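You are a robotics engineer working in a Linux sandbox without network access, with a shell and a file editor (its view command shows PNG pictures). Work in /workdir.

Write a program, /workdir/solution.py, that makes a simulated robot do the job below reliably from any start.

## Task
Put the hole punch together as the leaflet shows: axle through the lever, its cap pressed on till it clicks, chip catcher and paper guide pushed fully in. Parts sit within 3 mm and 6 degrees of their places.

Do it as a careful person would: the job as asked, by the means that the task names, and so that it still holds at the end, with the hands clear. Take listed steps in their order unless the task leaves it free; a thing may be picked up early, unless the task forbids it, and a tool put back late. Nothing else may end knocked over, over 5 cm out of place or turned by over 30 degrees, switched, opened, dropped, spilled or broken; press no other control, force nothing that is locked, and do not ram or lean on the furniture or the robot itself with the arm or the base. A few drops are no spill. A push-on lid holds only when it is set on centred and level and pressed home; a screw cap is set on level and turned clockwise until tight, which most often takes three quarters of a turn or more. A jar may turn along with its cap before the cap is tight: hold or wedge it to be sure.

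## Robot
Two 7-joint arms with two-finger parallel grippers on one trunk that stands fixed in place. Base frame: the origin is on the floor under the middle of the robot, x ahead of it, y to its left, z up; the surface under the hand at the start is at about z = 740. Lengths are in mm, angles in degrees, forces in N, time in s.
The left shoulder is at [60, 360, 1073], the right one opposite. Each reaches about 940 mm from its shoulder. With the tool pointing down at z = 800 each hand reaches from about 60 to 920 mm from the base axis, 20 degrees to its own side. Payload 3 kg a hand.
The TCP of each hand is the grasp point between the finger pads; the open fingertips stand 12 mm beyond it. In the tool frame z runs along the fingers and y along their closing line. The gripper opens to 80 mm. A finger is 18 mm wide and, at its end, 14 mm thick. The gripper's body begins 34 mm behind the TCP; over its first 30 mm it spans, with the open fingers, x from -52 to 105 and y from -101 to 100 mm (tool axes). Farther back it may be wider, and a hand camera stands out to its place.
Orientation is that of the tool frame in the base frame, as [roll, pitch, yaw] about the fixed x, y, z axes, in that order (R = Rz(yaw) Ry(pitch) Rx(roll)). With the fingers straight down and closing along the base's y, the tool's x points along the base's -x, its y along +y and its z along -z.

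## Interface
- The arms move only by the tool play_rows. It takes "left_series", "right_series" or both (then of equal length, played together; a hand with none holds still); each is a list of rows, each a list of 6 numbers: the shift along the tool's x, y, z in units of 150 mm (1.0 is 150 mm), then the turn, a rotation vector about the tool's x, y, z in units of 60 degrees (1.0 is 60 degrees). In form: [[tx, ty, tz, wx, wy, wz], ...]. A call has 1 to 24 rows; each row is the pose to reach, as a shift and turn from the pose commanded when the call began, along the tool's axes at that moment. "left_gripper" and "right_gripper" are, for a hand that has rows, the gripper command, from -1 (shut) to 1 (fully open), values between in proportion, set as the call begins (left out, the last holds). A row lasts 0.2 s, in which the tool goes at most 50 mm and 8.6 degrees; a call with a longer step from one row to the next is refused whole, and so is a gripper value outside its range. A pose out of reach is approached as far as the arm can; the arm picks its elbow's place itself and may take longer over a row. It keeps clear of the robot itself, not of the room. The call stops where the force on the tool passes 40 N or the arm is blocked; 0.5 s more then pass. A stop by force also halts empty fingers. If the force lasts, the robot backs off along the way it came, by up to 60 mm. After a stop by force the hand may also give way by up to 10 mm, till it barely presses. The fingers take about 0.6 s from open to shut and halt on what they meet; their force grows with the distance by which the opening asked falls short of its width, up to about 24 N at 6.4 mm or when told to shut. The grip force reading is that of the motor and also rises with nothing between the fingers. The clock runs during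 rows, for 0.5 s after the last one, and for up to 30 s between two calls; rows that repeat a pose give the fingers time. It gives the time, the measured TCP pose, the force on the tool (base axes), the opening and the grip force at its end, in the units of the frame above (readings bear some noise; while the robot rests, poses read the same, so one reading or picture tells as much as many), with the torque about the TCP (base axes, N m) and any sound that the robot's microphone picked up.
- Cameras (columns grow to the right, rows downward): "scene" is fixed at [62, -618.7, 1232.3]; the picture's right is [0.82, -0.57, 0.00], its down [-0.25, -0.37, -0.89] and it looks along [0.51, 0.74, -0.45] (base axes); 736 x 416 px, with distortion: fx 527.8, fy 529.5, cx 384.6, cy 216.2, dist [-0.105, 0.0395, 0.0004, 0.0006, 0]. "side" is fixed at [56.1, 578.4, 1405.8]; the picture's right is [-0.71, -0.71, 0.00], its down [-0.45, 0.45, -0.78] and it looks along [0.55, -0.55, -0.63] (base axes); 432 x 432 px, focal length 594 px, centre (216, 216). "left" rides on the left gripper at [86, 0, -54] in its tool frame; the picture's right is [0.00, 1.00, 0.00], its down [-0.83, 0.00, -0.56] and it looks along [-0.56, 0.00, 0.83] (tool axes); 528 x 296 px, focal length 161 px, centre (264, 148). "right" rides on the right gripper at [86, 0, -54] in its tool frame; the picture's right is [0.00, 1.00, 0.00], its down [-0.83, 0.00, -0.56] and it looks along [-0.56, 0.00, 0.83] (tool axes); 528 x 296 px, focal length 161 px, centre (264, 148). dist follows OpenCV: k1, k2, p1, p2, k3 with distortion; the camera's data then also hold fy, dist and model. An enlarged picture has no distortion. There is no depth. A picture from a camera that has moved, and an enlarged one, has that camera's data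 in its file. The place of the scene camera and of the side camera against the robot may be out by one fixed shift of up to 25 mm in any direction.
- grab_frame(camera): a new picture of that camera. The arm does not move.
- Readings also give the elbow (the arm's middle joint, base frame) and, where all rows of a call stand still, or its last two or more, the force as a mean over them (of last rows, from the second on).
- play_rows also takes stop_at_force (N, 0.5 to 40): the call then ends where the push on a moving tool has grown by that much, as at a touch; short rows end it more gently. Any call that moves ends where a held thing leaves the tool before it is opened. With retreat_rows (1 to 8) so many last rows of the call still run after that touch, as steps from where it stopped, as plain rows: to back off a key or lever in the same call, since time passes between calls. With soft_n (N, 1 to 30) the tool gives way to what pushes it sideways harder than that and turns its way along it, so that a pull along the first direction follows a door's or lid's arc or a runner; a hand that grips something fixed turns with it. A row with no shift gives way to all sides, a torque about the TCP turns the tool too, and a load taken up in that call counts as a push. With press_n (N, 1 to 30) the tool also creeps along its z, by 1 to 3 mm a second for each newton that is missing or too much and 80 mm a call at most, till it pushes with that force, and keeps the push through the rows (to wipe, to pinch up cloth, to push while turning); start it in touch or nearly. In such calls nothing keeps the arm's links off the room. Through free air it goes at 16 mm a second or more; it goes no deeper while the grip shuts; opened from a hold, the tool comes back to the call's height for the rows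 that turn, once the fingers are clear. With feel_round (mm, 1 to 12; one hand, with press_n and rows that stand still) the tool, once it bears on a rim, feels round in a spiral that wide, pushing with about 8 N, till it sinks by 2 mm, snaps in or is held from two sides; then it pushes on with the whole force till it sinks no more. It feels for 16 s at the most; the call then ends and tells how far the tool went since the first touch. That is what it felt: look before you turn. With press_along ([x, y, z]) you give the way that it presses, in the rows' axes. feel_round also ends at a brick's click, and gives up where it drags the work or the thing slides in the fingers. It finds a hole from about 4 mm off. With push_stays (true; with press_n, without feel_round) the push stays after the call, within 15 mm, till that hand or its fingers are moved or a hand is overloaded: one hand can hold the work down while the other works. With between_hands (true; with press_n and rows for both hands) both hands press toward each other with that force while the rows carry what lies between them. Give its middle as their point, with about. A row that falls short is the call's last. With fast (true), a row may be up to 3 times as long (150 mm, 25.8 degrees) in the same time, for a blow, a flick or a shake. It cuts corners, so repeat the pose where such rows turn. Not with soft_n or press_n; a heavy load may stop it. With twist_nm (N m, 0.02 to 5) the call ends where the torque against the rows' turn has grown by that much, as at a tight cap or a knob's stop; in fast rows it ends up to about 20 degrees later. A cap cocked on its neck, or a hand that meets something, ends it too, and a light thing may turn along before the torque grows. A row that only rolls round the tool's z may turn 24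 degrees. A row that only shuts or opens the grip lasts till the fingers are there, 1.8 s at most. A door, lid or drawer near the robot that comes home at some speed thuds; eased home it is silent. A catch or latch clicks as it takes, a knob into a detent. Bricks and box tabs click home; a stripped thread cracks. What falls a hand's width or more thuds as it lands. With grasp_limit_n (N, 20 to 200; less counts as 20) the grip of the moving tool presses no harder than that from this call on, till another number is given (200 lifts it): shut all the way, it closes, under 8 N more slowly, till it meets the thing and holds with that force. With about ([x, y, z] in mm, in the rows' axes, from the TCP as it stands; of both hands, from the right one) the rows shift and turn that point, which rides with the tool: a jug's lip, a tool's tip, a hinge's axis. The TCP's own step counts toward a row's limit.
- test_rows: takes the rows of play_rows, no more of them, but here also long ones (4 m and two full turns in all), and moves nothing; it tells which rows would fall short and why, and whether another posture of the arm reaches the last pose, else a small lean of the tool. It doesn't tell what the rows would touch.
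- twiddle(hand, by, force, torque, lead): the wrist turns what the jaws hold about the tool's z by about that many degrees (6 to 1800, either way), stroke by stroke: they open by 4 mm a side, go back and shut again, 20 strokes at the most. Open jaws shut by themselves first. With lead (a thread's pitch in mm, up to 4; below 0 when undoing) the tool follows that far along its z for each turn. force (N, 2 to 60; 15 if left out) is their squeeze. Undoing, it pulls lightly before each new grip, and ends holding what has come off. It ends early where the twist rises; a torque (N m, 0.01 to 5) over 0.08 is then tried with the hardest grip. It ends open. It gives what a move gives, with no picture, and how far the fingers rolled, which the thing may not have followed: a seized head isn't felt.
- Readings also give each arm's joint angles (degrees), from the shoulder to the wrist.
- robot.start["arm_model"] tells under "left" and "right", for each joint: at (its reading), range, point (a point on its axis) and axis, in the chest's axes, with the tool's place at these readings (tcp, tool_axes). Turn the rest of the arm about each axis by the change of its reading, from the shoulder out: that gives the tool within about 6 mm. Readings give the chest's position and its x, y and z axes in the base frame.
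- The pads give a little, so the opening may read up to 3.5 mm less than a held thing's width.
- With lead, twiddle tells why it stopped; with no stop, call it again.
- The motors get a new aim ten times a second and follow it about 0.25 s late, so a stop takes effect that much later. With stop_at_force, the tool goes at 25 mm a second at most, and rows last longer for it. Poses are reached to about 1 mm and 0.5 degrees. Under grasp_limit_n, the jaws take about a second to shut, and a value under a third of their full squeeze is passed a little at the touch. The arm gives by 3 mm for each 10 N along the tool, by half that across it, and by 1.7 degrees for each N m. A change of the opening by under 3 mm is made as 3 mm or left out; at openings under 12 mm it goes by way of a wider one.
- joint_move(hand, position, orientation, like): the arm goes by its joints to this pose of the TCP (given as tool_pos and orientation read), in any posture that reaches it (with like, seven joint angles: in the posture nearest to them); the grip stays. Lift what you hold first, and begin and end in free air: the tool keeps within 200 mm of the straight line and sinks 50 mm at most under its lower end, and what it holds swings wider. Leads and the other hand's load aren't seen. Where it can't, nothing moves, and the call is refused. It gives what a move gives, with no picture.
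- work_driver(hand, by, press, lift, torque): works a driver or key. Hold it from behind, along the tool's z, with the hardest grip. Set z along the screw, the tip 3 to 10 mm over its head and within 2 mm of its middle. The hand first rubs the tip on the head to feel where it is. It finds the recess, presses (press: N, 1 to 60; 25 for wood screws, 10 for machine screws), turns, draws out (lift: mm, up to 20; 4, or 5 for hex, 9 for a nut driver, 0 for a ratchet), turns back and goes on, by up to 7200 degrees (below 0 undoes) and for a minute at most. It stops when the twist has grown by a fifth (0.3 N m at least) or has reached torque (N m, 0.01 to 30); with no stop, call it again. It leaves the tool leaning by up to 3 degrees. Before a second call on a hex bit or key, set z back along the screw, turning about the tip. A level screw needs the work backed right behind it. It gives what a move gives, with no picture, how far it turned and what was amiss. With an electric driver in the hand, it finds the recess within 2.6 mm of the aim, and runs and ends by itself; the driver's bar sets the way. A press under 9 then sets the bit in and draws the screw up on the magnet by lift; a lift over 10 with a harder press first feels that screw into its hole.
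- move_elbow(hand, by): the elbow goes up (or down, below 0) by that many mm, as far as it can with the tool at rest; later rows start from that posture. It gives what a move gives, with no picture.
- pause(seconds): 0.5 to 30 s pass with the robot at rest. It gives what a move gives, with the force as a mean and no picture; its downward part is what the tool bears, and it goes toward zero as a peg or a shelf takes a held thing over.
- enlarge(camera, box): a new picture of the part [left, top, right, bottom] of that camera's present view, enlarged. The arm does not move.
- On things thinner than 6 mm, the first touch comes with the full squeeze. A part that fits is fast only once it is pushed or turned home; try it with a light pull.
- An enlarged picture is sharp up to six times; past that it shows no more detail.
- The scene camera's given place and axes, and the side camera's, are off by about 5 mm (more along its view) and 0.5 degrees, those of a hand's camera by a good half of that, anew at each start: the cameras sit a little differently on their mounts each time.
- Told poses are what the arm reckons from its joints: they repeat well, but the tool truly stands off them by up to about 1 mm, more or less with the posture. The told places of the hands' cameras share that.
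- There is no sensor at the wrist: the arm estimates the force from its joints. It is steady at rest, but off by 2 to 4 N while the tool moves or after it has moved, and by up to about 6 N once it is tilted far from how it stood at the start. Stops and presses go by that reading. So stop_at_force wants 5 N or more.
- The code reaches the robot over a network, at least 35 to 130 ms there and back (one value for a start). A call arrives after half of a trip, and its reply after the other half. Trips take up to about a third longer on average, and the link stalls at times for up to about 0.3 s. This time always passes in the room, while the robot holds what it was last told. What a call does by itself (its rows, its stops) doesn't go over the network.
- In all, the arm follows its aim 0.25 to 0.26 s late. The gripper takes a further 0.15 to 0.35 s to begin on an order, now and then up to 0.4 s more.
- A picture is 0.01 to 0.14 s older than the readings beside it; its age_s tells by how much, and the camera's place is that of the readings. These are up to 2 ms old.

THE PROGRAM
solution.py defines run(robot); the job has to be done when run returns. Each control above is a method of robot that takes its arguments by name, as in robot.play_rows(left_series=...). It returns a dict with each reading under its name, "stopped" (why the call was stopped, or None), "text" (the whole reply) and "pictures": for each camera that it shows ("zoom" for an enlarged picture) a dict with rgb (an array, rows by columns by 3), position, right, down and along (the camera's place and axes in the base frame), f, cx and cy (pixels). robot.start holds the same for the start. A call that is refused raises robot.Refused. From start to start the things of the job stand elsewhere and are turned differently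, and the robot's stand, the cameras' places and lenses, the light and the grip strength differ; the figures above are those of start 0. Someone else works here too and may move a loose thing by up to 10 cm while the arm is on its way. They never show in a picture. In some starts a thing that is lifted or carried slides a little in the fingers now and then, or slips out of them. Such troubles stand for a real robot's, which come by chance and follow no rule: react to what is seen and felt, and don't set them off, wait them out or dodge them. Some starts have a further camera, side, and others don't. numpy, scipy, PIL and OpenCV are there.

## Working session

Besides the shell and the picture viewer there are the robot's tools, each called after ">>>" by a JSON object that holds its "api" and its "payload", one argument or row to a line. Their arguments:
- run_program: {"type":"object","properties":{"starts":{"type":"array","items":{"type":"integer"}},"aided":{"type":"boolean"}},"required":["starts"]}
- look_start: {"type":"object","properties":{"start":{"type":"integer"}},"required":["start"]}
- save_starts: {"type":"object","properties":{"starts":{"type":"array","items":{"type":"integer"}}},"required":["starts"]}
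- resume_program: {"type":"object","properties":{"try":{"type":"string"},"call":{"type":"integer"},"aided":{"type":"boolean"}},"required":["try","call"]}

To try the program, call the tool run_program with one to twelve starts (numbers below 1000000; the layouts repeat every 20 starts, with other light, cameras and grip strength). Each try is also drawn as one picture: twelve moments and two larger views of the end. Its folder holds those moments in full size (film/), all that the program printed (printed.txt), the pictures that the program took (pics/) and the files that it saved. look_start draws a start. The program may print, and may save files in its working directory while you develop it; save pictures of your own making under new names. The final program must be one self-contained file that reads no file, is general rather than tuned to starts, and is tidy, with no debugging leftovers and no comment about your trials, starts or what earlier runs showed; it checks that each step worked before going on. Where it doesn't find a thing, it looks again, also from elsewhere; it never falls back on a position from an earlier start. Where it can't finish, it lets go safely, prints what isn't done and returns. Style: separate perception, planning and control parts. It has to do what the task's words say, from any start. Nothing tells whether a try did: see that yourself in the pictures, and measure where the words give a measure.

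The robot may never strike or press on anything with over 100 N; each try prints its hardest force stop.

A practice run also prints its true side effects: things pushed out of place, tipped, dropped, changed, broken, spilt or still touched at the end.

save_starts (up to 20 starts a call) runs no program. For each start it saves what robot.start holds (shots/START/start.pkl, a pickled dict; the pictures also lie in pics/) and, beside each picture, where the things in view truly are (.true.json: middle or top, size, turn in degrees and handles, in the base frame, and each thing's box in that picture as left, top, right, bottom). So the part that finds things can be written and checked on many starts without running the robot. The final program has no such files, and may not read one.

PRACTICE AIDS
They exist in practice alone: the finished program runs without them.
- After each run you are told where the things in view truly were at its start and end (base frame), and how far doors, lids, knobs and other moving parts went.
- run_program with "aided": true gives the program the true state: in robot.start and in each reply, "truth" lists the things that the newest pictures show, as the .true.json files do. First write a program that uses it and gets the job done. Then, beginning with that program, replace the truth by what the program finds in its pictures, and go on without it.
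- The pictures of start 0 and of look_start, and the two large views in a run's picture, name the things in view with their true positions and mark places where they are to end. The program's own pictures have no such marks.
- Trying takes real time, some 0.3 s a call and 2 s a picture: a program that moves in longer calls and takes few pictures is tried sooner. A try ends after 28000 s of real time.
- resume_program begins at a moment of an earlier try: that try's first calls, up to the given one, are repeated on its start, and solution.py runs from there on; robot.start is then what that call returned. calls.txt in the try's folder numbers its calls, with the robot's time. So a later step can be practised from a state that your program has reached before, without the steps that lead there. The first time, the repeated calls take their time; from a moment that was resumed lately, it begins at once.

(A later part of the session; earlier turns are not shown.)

View /tmp/m.png

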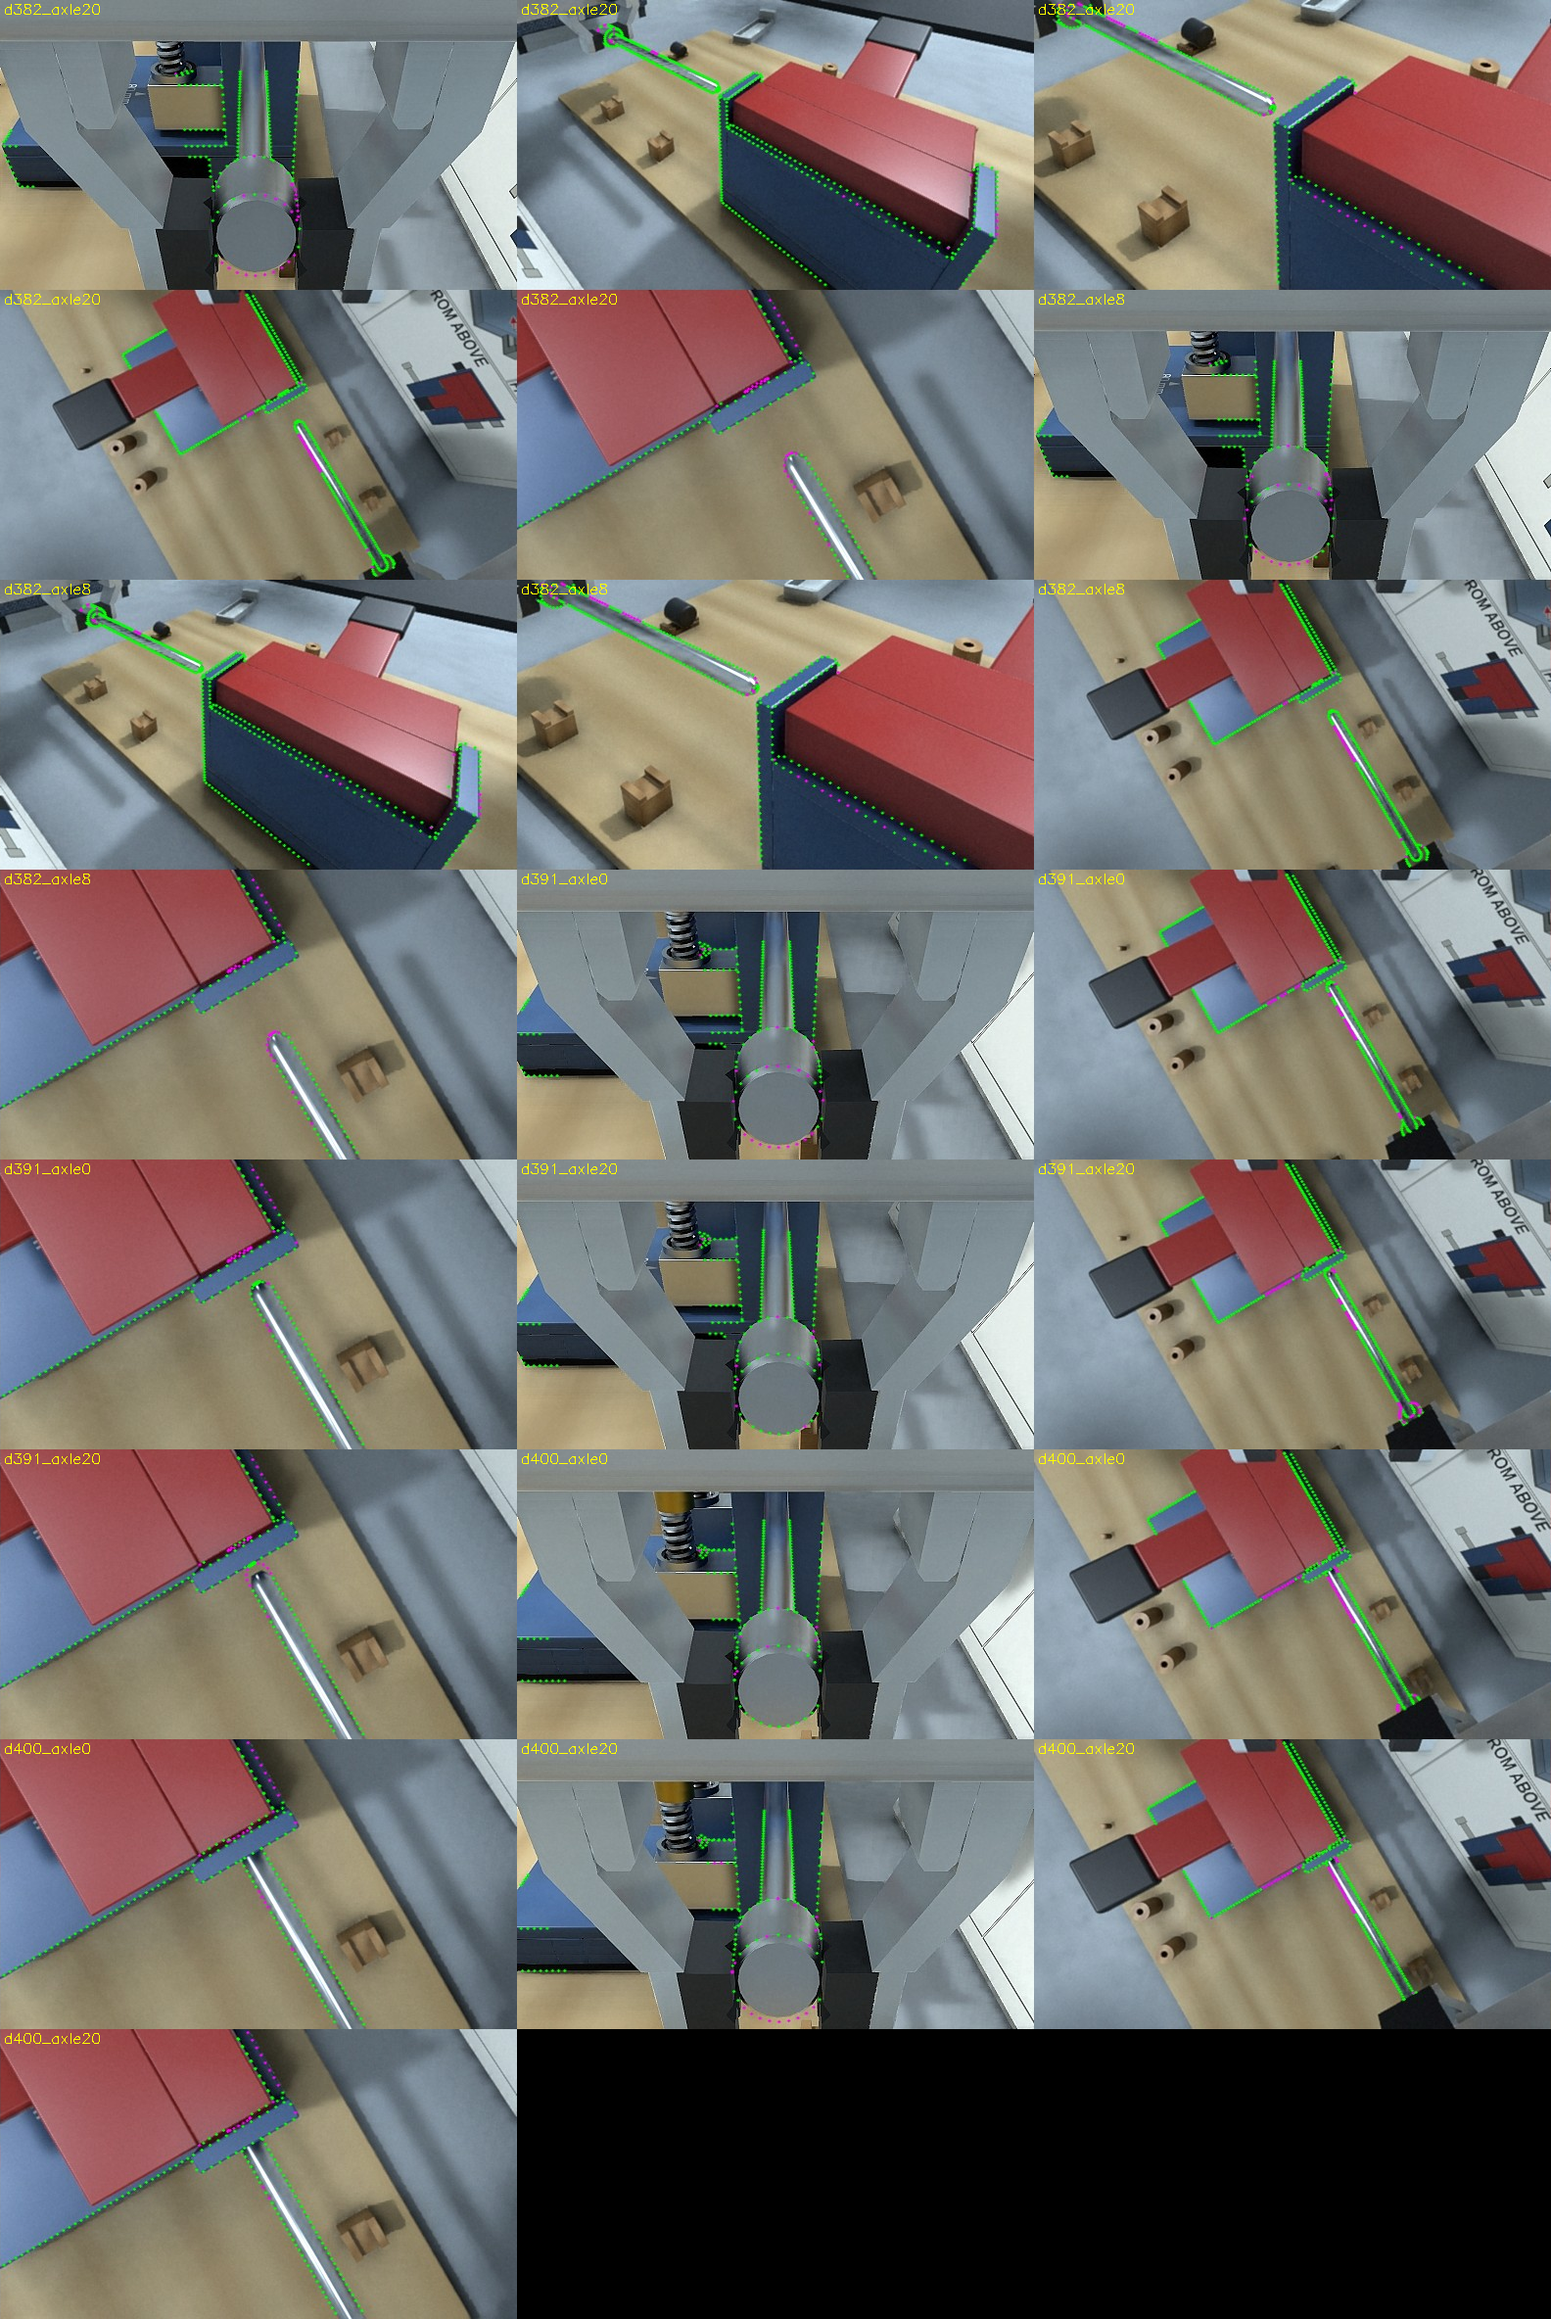

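```bash
cd /workdir/dev; cat src/20_edges.py src/12_parts.py
```

```text
# ======================================================================================================================
# Perception: pictures and the fitting of shapes to their edges
# ======================================================================================================================

CHANCE = 0.2
DRIFT, STEADY = np.repeat([1.0, 0.15], 3), np.repeat([0.2, 0.1], 3)


def sample(image, pixels):
    """The image's values at a two-dimensional array of pixels."""
    return cv2.remap(image, pixels.astype(np.float32), None, cv2.INTER_LINEAR, borderMode=cv2.BORDER_REPLICATE)


def tint(name, rgb):
    """Whether colours, balanced so that the table is grey, are of the named kind."""
    red, green, blue = np.moveaxis(rgb + 0.04, -1, 0)
    if name == "red":
        return (red > 1.7 * green) & (red > 1.7 * blue)
    if name == "gold":
        return (blue < 0.56 * green) & (green > 0.66 * red)
    if name == "blue":
        return (blue > 1.45 * red) & (blue > 1.15 * green)
    if name == "teal":
        return (green > 1.45 * red) & (blue < 1.15 * green)
    if name == "steel":
        return (red < 1.35 * blue) & (green < 1.25 * blue)
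    plain = np.abs(np.log(red / blue)) + np.abs(np.log(green ** 2 / red / blue)) < 0.42
    return plain & (green < 0.62) if name == "black" else plain


def grain(rgb):
    """How the grain of a picture grows with its brightness."""
    return np.sqrt(rgb.mean(axis=-1) + 8) / 8


def edge_field(rgb):
    """Each pixel's edge as a complex number: its strength (0 to 1), and twice the angle of its normal."""
    slopes = np.gradient(rgb, axis=1) + 1j * np.gradient(rgb, axis=0)
    doubled = (slopes ** 2).sum(axis=2) / grain(rgb) ** 2
    size = np.abs(doubled).astype(np.float32)
    field = doubled / (cv2.dilate(size, np.ones((3, 3))) + max(20 * np.median(size), 6))
    return (cv2.GaussianBlur(np.dstack([field.real, field.imag]), (0, 0), 0.7) @ (1, 1j)).astype(np.complex64)


def hidden(points, eye, blockers, own=None):
    """Whether any of the shapes, other than the points' own, lies between each point and the eye."""
    result = np.zeros(len(points), bool)
    rays = unit(points - eye)
    for shape, place in blockers:
        middle = apply(place, shape.middle) - eye
        near = np.flatnonzero(np.linalg.norm(np.cross(rays, middle), axis=1) < shape.extent)
        if shape is not own and len(near):
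            back = inverse(place)
            result[near] |= shape.hides(apply(back, points[near]), apply(back, eye))
    return result


class Layer:
    """An image in which edges are sought."""

    def __init__(self, rgb):
        self.rgb, self.fields = rgb, {}
        self.smooth = cv2.GaussianBlur(rgb, (0, 0), 0.8)
        slope = np.linalg.norm(cv2.blur(self.smooth[:, 2:] - self.smooth[:, :-2], (1, 5)), axis=2) / 2
        self.noise = max(float(np.percentile(slope / grain(self.smooth[:, 1:-1]), 40)), 0.3)

    def edges(self, shrink):
        """The edge field of the picture made smaller by a whole factor."""
        if shrink not in self.fields:
            height, width = np.array(self.rgb.shape[:2]) // shrink
            small = cv2.resize(self.rgb[:height * shrink, :width * shrink], (width, height), interpolation=cv2.INTER_AREA)
            self.fields[shrink] = edge_field(cv2.GaussianBlur(small, (0, 0), 0.8))
        return self.fields[shrink]

    def edges_near(self, pixels, normals, reach, stride):
        """Offsets and strengths (0 to 1) of the edges that cross each normal within a reach, at a stride of pixels."""
        if ("smooth", stride) not in self.fields:
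            self.fields["smooth", stride] = cv2.GaussianBlur(self.rgb, (0, 0), 0.8 * stride)
        count = int(np.ceil(reach / stride)) + 2
        steps = np.arange(-count, count + 1) * stride
        sideways = normals[:, None, ::-1] * (stride, -stride)
        lines = pixels[:, None] + normals[:, None] * steps[:, None]
        profile = sum(sample(self.fields["smooth", stride], lines + k * sideways) for k in (-2.4, -1.2, 0, 1.2, 2.4))
        slope = np.linalg.norm(profile[:, 2:] - profile[:, :-2], axis=2) / 10
        before, here, after = slope[:, :-2], slope[:, 1:-1], slope[:, 2:]
        peak = (here >= before) & (here > after)
        offsets = steps[2:-2] + np.where(peak, 0.5 * stride * (before - after) / np.minimum(before - 2 * here + after, -1e-6), 0)
        contrast = np.maximum(here / self.noise / grain(profile[:, 2:-2] / 5) - 1.8, 0)
        return offsets, peak * contrast / (contrast + 3)


class View(Layer):
    """A picture, its camera, and the shapes that are known to stand in its way.

    `tools` holds both hands' poses at that time; pictures from one posture of an arm have the same `station`.
    """

    def __init__(self, picture, camera=None, tools=None, station=None, blockers=()):
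        super().__init__(np.asarray(picture["rgb"], np.float32))
        self.camera, self.tools, self.station, self.blockers = camera, tools, station, blockers
        self.focal = picture["f"]
        self.centre = np.array([picture["cx"], picture["cy"]]) - 0.5
        self.size = np.array(self.rgb.shape[1::-1])

    @property
    def matte(self):
        """The picture with most of its brightness taken out, so that gleams and shadows fade and colours stay."""
        if "matte" not in self.fields:
            self.fields["matte"] = Layer(self.rgb * (110 / (self.rgb.mean(axis=2, keepdims=True) + 10)) ** 0.85)
        return self.fields["matte"]

    def tinted(self, name):
        if name not in self.fields:
            self.fields[name] = cv2.blur(tint(name, self.smooth / self.grey).astype(np.float32), (3, 3))
        return self.fields[name]

    def pixels(self, local):
        return self.centre + self.focal * local[..., :2] / np.maximum(local[..., 2:], 1e-3)

    def project(self, points):
        return self.pixels(apply(inverse(self.camera), points))

    def holds(self, pixels, border=3):
        return np.all((pixels >= border) & (pixels <= self.size - 1 - border), axis=-1)

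    def rays(self, pixels):
        flat = (np.asarray(pixels, float) - self.centre) / self.focal
        return unit(np.concatenate([flat, np.ones_like(flat[..., :1])], axis=-1) @ self.camera[:3, :3].T)

    def on_level(self, pixels, height):
        """Where the pixels' rays meet a horizontal plane."""
        rays, eye = self.rays(pixels), self.camera[:3, 3]
        return eye + rays * (height - eye[2]) / np.minimum(rays[..., 2:], -1e-3)

    def grey(self):
        """The colour that the most nearly neutral part of the picture has."""
        pixels = self.smooth[::6, ::6].reshape(-1, 3) + 1
        cast = np.ptp(np.log(pixels), axis=1)
        return np.median(pixels[cast <= max(0.3, np.percentile(cast, 10))], axis=0)


class Outline:
    """The edge samples of a shape that a view shows."""

    def __init__(self, view, shape, relative):
        """`relative` is the shape's pose in the camera's frame."""
        self.view, self.layer = view, view.matte if shape.shiny else view
        self.shape, self.relative = shape, relative
        eye = inverse(relative)[:3, 3]
        points = shape.edge_points(eye)
        local = apply(relative, points)
        pixels = view.pixels(local)
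        tangents = (view.pixels(local + 0.01 * shape.tangents @ relative[:3, :3].T) - pixels) / 0.01
        length = np.linalg.norm(tangents, axis=1) * local[:, 2] / view.focal
        chosen = np.flatnonzero(view.holds(pixels) & (local[:, 2] > 20) & (length > 0.25))
        chosen = chosen[~shape.hides(points[chosen], eye)]
        self.chosen = chosen[~hidden(apply(view.camera, local[chosen]), view.camera[:3, 3], view.blockers, shape)]
        self.points, self.pixels = points[self.chosen], pixels[self.chosen]
        self.normals = unit(tangents[self.chosen, ::-1] * (1, -1))
        self.sharp = self.chosen < shape.sharp
        self.lengths = length[self.chosen] * shape.spacing
        self.scale = view.focal / (np.median(local[self.chosen, 2]) if len(self.chosen) else 200)

    def slide(self, radius, colour=None):
        """Slides the outline by up to so many mm: the most evidence for it, the share of it seen there, and the shift."""
        if len(self.chosen) < 5:
            return 0.0, 0.0, np.zeros(2)
        shrink = max(1, round(self.scale / 1.8))
        steps = np.arange(-int(radius * self.scale / shrink), int(radius * self.scale / shrink) + 1)
        shifts = np.array(list(itertools.product(steps, steps)))
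        shares, length = self.edge_shares(self.pixels + shrink * shifts[:, None], shrink)
        if colour:
            filled, area = self.colour_shares(shifts * shrink, colour)
            shares = shares * np.minimum(1, filled / (0.45 if colour in ("grey", "steel") else 0.75))
            length = length + (0 if colour in ("grey", "steel") else 0.3 * area * filled)
        evidence = (shares - CHANCE) * length
        best = evidence.argmax()
        return evidence[best], shares[best], shifts[best] * shrink

    def colour_shares(self, shifts, colour):
        """For each shift, the share of the shape's area that has the colour; and that area."""
        cell = max(2.0, self.shape.extent / 15)
        local = apply(self.relative, self.shape.skin(cell))
        pixels = self.view.pixels(local)
        blocked = hidden(apply(self.view.camera, local), self.view.camera[:3, 3], self.view.blockers, self.shape)
        pixels = pixels[self.view.holds(pixels) & ~blocked]
        pixels = pixels[np.unique(np.round(pixels / self.scale / cell) @ (1, 1j), return_index=True)[1]]
        if not len(pixels):
            return np.zeros(len(shifts)), 0.0
        pixels = pixels.mean(axis=0) + 0.92 * (pixels - pixels.mean(axis=0))
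        return sample(self.view.tinted(colour), pixels + shifts[:, None]).mean(axis=1), len(pixels) * cell ** 2

    def edge_shares(self, pixels, shrink):
        """For each placing of the samples, the share of the outline that edges bear out; and the outline's length.

        Edges along and across the outline's main direction must both be there, so that a mere line counts little.
        """
        field = self.layer.edges(shrink)
        spots = np.clip((pixels + 0.5) / shrink, 0, np.array(field.shape[::-1]) - 1).astype(int)
        apart = (self.pixels[:, None] - self.pixels) / self.scale
        twins = np.exp(-np.einsum("ijk,ik->ij", apart, self.normals) ** 2 - (apart ** 2).sum(axis=2) / 16)
        crowd = twins * (self.normals @ self.normals.T) ** 2 @ self.lengths / (4 * np.sqrt(np.pi))
        weights = self.lengths / np.maximum(crowd, 1)
        doubled = (self.normals @ (1, -1j)) ** 2
        lengthwise = (1 + np.cos(np.angle(doubled) - np.angle(weights @ doubled))) / 2
        support = (field[spots[..., 1], spots[..., 0]] * doubled).real
        shares = [np.maximum(support @ (weights * part), 0) / (weights @ part + 1) for part in (lengthwise, 1 - lengthwise)]
        length = weights @ np.where(self.sharp, 1, 0.4)
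        return np.sqrt(shares[0] * shares[1]) * weights.sum() / max(length, 1e-6), length


class Sighting(Outline):
    """An outline with each sample matched to an edge of the picture."""

    def __init__(self, view, shape, relative, distance):
        """Edges are sought within the distance, in mm."""
        super().__init__(view, shape, relative)
        stride = max(1, round(2 * self.scale / shape.detail) / 2)
        self.reach = reach = max(distance * self.scale, 2.5 * stride)
        self.offsets = self.strengths = np.zeros(0)
        if len(self.chosen):
            offsets, strengths = self.layer.edges_near(self.pixels, self.normals, reach, stride)
            best = np.argmax(strengths * np.exp(-0.5 * (offsets / (0.6 * reach)) ** 2), axis=1)[:, None]
            self.offsets = np.take_along_axis(offsets, best, 1)[:, 0]
            self.strengths = np.take_along_axis(strengths, best, 1)[:, 0] * self.sharp

    def misses(self, shape, relative):
        """How far, in pixels, the samples are from their edges with the shape at this pose."""
        points = shape.edge_points(inverse(relative)[:3, 3], self.chosen)
        moved = self.view.pixels(apply(relative, points)) - self.pixels
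        return np.sum(moved * self.normals, axis=1) - self.offsets


def fit_edges(arrange, spreads, distances, start=None):
    """Finds the numbers that lay shapes onto the edges of pictures.

    `arrange(numbers)` lists (view, shape, pose in the camera's frame); `spreads` tell how far from zero each number
    is expected to be; `distances` are how far edges are sought in each round.
    """
    spreads = np.asarray(spreads, float)
    numbers = np.zeros(len(spreads)) if start is None else np.array(start, float)
    for distance in distances:
        items = arrange(numbers)
        sightings = [Sighting(*item, distance) for item in items]
        misses = np.concatenate([-s.offsets for s in sightings])
        strengths = np.concatenate([s.strengths * s.shape.trust for s in sightings])
        reach = np.concatenate([np.full(len(s.offsets), s.reach) for s in sightings])
        columns = []
        for probe in np.eye(len(numbers)) * 0.01:
            moved = [s.misses(new[1], new[2]) if new[1] is not old[1] or np.any(new[2] != old[2]) else -s.offsets
                     for s, old, new in zip(sightings, items, arrange(numbers + probe))]
            columns.append((np.concatenate(moved) - misses) / 0.01)
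        slopes = np.array(columns).T
        step = np.zeros(len(numbers))
        for scale in (0.8, 0.45, 0.3):
            weights = strengths / (1 + ((misses + slopes @ step) / (scale * reach)) ** 2) ** 2 / (0.7 + 0.35 * reach) ** 2
            normal = slopes.T @ (slopes * weights[:, None]) + np.diag(spreads ** -2.0)
            step = -np.linalg.solve(normal, slopes.T @ (weights * misses) + numbers / spreads ** 2)
        numbers = numbers + step
    return numbers


class Body:
    """A shape whose pose is sought; with a hand, the pose is relative to that hand's tool.

    The spreads tell how far it may be off along and about the axes of the base, at the shape's middle, or of the tool.
    """

    def __init__(self, shape, place, spreads, hand=None):
        self.shape, self.pose, self.spreads, self.hand = shape, place, spreads, hand

    def moved(self, six):
        pivot = np.zeros(3) if self.hand else apply(self.pose, self.shape.middle)
        return shifted(nudge(six) @ shifted(self.pose, -pivot), pivot)

    def carrier(self, view):
        """The frame in which the pose is given, as seen from the view's camera."""
        return inverse(view.camera) @ (view.tools[self.hand] if self.hand else np.eye(4))

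    def outline(self, view):
        return Outline(view, self.shape, self.carrier(view) @ self.pose)

    def search(self, views, limits, steps, blur, doubt=0.05):
        """Moves to the best of a grid of poses; `doubt` is the share of the evidence that is lost at each limit."""
        axes = [np.arange(-int(limit / step), int(limit / step) + 1) * step for limit, step in zip(limits, steps)]
        sixes = np.array(list(itertools.product(*axes)))
        weights = np.exp(-doubt * np.sum((sixes / np.maximum(limits, 1)) ** 2, axis=1))
        return self.choose(views, np.array([self.moved(six) for six in sixes]), blur, weights)

    def choose(self, views, poses, blur, weights=1.0):
        """Moves to the best of the poses and returns the evidence for it; edges count within about `blur` mm."""
        evidence = np.zeros(len(poses))
        for view in views:
            outline = self.outline(view)
            if len(outline.chosen) >= 5:
                relative = self.carrier(view) @ poses
                pixels = view.pixels(outline.points @ relative[:, :3, :3].transpose(0, 2, 1) + relative[:, None, :3, 3])
                shares, length = outline.edge_shares(pixels, max(1, round(outline.scale * blur / 1.5)))
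                evidence += shares * length
        self.pose = poses[np.argmax(evidence * weights)]
        return evidence.max()

    def has_slid(self, before, after):
        """Whether the edges on the body differ between two pictures from the camera of the hand that holds it."""
        points = apply(self.pose, self.shape.skin(max(1.0, self.shape.extent / 40)))
        for view in (before, after):
            local = apply(self.carrier(view), points)
            blocked = hidden(apply(view.camera, local), view.camera[:3, 3], view.blockers, self.shape)
            points = points[view.holds(view.pixels(local)) & ~blocked]
        if len(points) < 20:
            return True

        def edges(view, slide):
            local = apply(self.carrier(view) @ nudge(slide), points)
            shrink = max(1, round(view.focal / np.median(local[:, 2]) / 3))
            field = view.edges(shrink)
            return unit(sample(np.dstack([field.real, field.imag]), (view.pixels(local)[None] + 0.5) / shrink - 0.5).ravel())

        slides = [(x, 0, z, 0, swing, 0) for x, z, swing in itertools.product((0, -1.5, 1.5), (0, -1.5, 1.5), (0, -2, 2))]
        likeness = np.array([edges(after, slide) for slide in slides]) @ edges(before, slides[0])
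        return likeness[0] < max(0.55, likeness.max() - 0.04)

    def support(self, views):
        """The length of the outline that the pictures bear out, and the length that is in view."""
        outlines = [self.outline(view) for view in views]
        lengths = [outline.lengths.sum() for outline in outlines]
        return np.dot([outline.slide(0.6)[1] for outline in outlines], lengths), max(sum(lengths), 30)

    def share(self, views):
        """The share of the visible outline that the pictures bear out."""
        return operator.truediv(*self.support(views))


def register(views, body, trusted):
    """Shifts the body, and the camera of each station but the trusted one, until all views show it in one place."""
    outlines, views, shifts = [body.outline(view) for view in views], [copy.copy(view) for view in views], {}
    for station in {view.station for view in views}:
        best = max((outline for outline in outlines if outline.view.station == station), key=lambda o: o.lengths.sum())
        evidence, _, shift = best.slide(4.0)
        shifts[station] = (evidence > 5) * best.view.camera[:3, :2] @ shift / best.scale
    body.pose = shifted(body.pose, shifts[trusted])
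    for view in views:
        view.camera = shifted(view.camera, shifts[trusted] - shifts[view.station])
    return views


def refine(views, bodies, distances, trusted=None):
    """Fits bodies to pictures together, and returns the views with their cameras corrected.

    A camera's place is off a little with each posture of its arm; the trusted station is the reference.
    """
    stations = list(dict.fromkeys(view.station for view in views))
    carriers = [[body.carrier(view) for body in bodies] for view in views]

    def arrange(numbers):
        sixes = numbers.reshape(-1, 6)
        places = [body.moved(six) for body, six in zip(bodies, sixes)]
        drifts = dict(zip(stations, map(nudge, sixes[len(bodies):])))
        return [(view, body.shape, drifts[view.station] @ carrier @ place)
                for view, row in zip(views, carriers) for body, carrier, place in zip(bodies, row, places)]

    spreads = [body.spreads for body in bodies] + [STEADY if station == trusted else DRIFT for station in stations]
    sixes = fit_edges(arrange, np.concatenate(spreads), distances).reshape(-1, 6)
    for body, six in zip(bodies, sixes):
        body.pose = body.moved(six)
    views = [copy.copy(view) for view in views]
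    for view in views:
        view.camera = view.camera @ inverse(nudge(sixes[len(bodies) + stations.index(view.station)]))
    return views

# The frame's origin is under its middle, with x toward its back. A loose part's x runs from its leading tip to the end
# by which it is held, and its z is up.

def section(x, half_width, bottom, top, lean=0.0):
    return [(x + lean, -half_width, bottom), (x + lean, half_width, bottom), (x, half_width, top), (x, -half_width, top)]


def frame_shape():
    shape = Shape(3.0)
    shape.box((-75, 75), (-61, 61), (0, 21.1))
    shape.box((40, 75), (-55, 55), (21.1, 67))
    shape.box((40, 43.2), (-55, 55), (67, 70.8))
    shape.box((71, 75), (-55, 55), (67, 73.6))
    for side in (-1, 1):
        shape.box((40, 75), (side * 55, side * 61), (21.1, 94))
        shape.box((2.9, 40), (side * 28.1, side * 52.1), (25, 44.6))
        shape.circle((57, side * 55, 79.1), Y, 4.6)
        shape.circle((57, side * 61, 79.1), Y, 4.6)
        shape.circle((15, side * 40, 44.6), Z, 3.1)
        shape.circle((15, side * 40, 48), Z, 9)
        shape.circle((15, side * 40, 48), Z, 11.25)
    shape.outline([(-0.7, -61, 4), (30.7, -61, 4), (30.7, -61, 15.8), (-0.7, -61, 15.8)])
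    shape.outline([(-50.3, 61, 4), (-36.5, 61, 4), (-36.5, 61, 15.7), (-50.3, 61, 15.7)])
    return shape.finish()


def headed_rod_shape(radius, length, head_radius, head_length, spacing):
    shape = Shape(spacing, shiny=True)
    shape.round((0, 0, 0), (2.7, 0, 0), 1.3, radius, rims=(True, False))
    shape.round((2.7, 0, 0), (length - head_length, 0, 0), radius, rims=(False, True))
    shape.round((length - head_length, 0, 0), (length, 0, 0), head_radius)
    return shape.finish()


def spring_shape():
    shape = Shape(1.2, detail=2.2, trust=0.05)
    shape.round((1, 0, 0), (19, 0, 0), 6.85)
    for x, end in ((1, 0), (19, 20)):
        shape.round((x, 0, 0), (end, 0, 0), 6.7, 5.8, edges=False)
        shape.circle((end, 0, 0), X, 4.8)
    for x in np.linspace(3, 17, 7):
        shape.stripe((x, 0, 0), X, 6.85)
    return shape.finish()


def cap_shape():
    shape = Shape(1.2)
    shape.round((0, 0, 0), (16.8, 0, 0), 8.9, rims=(True, False))
    shape.round((16.8, 0, 0), (17.8, 0, 0), 8.9, 7.8, rims=(False, True))
    shape.circle((0, 0, 0), X, 4.6)
    return shape.finish()


def lever_shape():
    shape = Shape(3.0)
    shape.box((-12.9, 12.9), (-53.9, 53.9), (-12, 11.6))
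    shape.box((12.9, 52.1), (-53.9, 53.9), (-3.8, 11.6))
    shape.loft(section(52.1, 17, 0, 10), section(100.8, 17, 13.3, 22.2, 2.5))
    shape.loft(section(100.8, 18.3, 14.5, 22.4, 2.5), section(137, 18.3, 24, 31.8, 2.5))
    for side in (-1, 1):
        shape.circle((0, side * 53.9, 0), Y, 4.5)
    return shape.finish()


def catcher_shape():
    shape = Shape(2.5)
    shape.loft(section(0, 12.5, 2, 9), section(4, 15.3, 0, 11))
    shape.box((4, 5.5), (-15.3, 15.3), (0, 11))
    shape.box((5.5, 112.2), (-13.3, 13.3), (0, 2))
    shape.box((112.2, 115.2), (-15.3, 15.3), (0, 11))
    for side in (-1, 1):
        shape.box((5.5, 112.2), (side * 13.3, side * 15.3), (0, 11))
    shape.box((115.2, 131), (-15, 15), (-0.5, 25.7))
    return shape.finish()


def guide_shape():
    shape = Shape(2.5)
    shape.loft(section(0, 4.2, 2, 9), section(4.7, 6.55, 0, 10.8))
    shape.box((4.7, 131), (-6.55, 6.55), (0, 10.8))
    shape.box((131, 143.8), (-10.7, 10.7), (-0.5, 27.6))
    return shape.finish()


def bushings_shape(shape):
    for y in (-19.3, -66.5):
        shape.round((-100, y, 0), (-100, y, 20), 9, edges=False)
    return shape


def board_shape():
    """The kit's board with its pegs, bushings and rests."""
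    shape = bushings_shape(Shape(6.0))
    shape.box((-130, 130), (-290, 290), (-BOARD_THICKNESS, 0))
    for y in (28.5, 76):
        shape.round((-100, y, 0), (-100, y, 7.5), 3, edges=False)
    shape.box((20, 101), (176, 186.5), (0, 7.5), edges=False)
    for y in (-129.5, -209.5):
        for x, height in (((96, 100), 19), ((100, 109), 14.3), ((109, 113), 19)):
            shape.box(x, (y - 7, y + 7), (0, height), edges=False)
    shape.box((-33.5, -6.5), (-261.3, -247.6), (0, 5), edges=False)
    for x in (-33.5, -10.5):
        shape.box((x, x + 4), (-261.3, -247.6), (5, 8), edges=False)
    return shape.finish()


def leaflet_shape():
    """The leaning card, with its origin at the middle of its foot."""
    shape = Shape(12.0)
    shape.loft(section(0, 211, 0, 262, 0) + np.outer((0, 0, 151, 151), X), section(190, 211, 0, 262), edges=False)
    shape.outline(shape.rings[0][0] + 4 * Z)
    return shape.finish()


def patch_shape():
    """A piece of the ground, for planning views of it."""
    shape = Shape(8.0)
    for radius in (12, 28):
        shape.circle((0, 0, 3), Z, radius)
    return shape.finish()


@functools.cache
def fingers_shape(opening):
    shape = Shape()
    for side in (-1, 1):
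        shape.box((-9, 9), side * (opening / 2 + np.array([0, 14])), (-7, 12), edges=False)
        shape.box((-11, 11), side * (opening / 2 + np.array([5, 27])), (-34, -7), edges=False)
    return shape.finish()


def palm_shape():
    """The gripper's body and the wrist, in the tool's frame."""
    shape = Shape()
    shape.box((-20, 20), (-102, 102), (-60, -34), edges=False)
    shape.box((-20, 28), (-102, 102), (-110, -60), edges=False)
    shape.box((-52, -20), (-18, 18), (-86, -47), edges=False)
    shape.round((0, 0, -110), (0, 0, -265), 46, 60, edges=False)
    return shape.finish()


def camera_shape():
    shape = Shape()
    shape.box((76, 110), (-12, 12), (-82, -48), edges=False)
    shape.box((28, 90), (-8, 8), (-100, -74), edges=False)
    return shape.finish()


BOARD_THICKNESS = 8.0

SHAPES = {
    "board": board_shape(),
    "bushings": bushings_shape(Shape()).finish(),
    "leaflet": leaflet_shape(),
    "patch": patch_shape(),
    "palm": palm_shape(),
    "camera": camera_shape(),
    "frame": frame_shape(),
    "spring": spring_shape(),
    "pin": headed_rod_shape(2.95, 48, 7.85, 9.8, 1.5),
    "lever": lever_shape(),
    "axle": headed_rod_shape(4.0, 147.3, 8.95, 14.3, 2.0),
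    "cap": cap_shape(),
    "catcher": catcher_shape(),
    "guide": guide_shape(),
}
```

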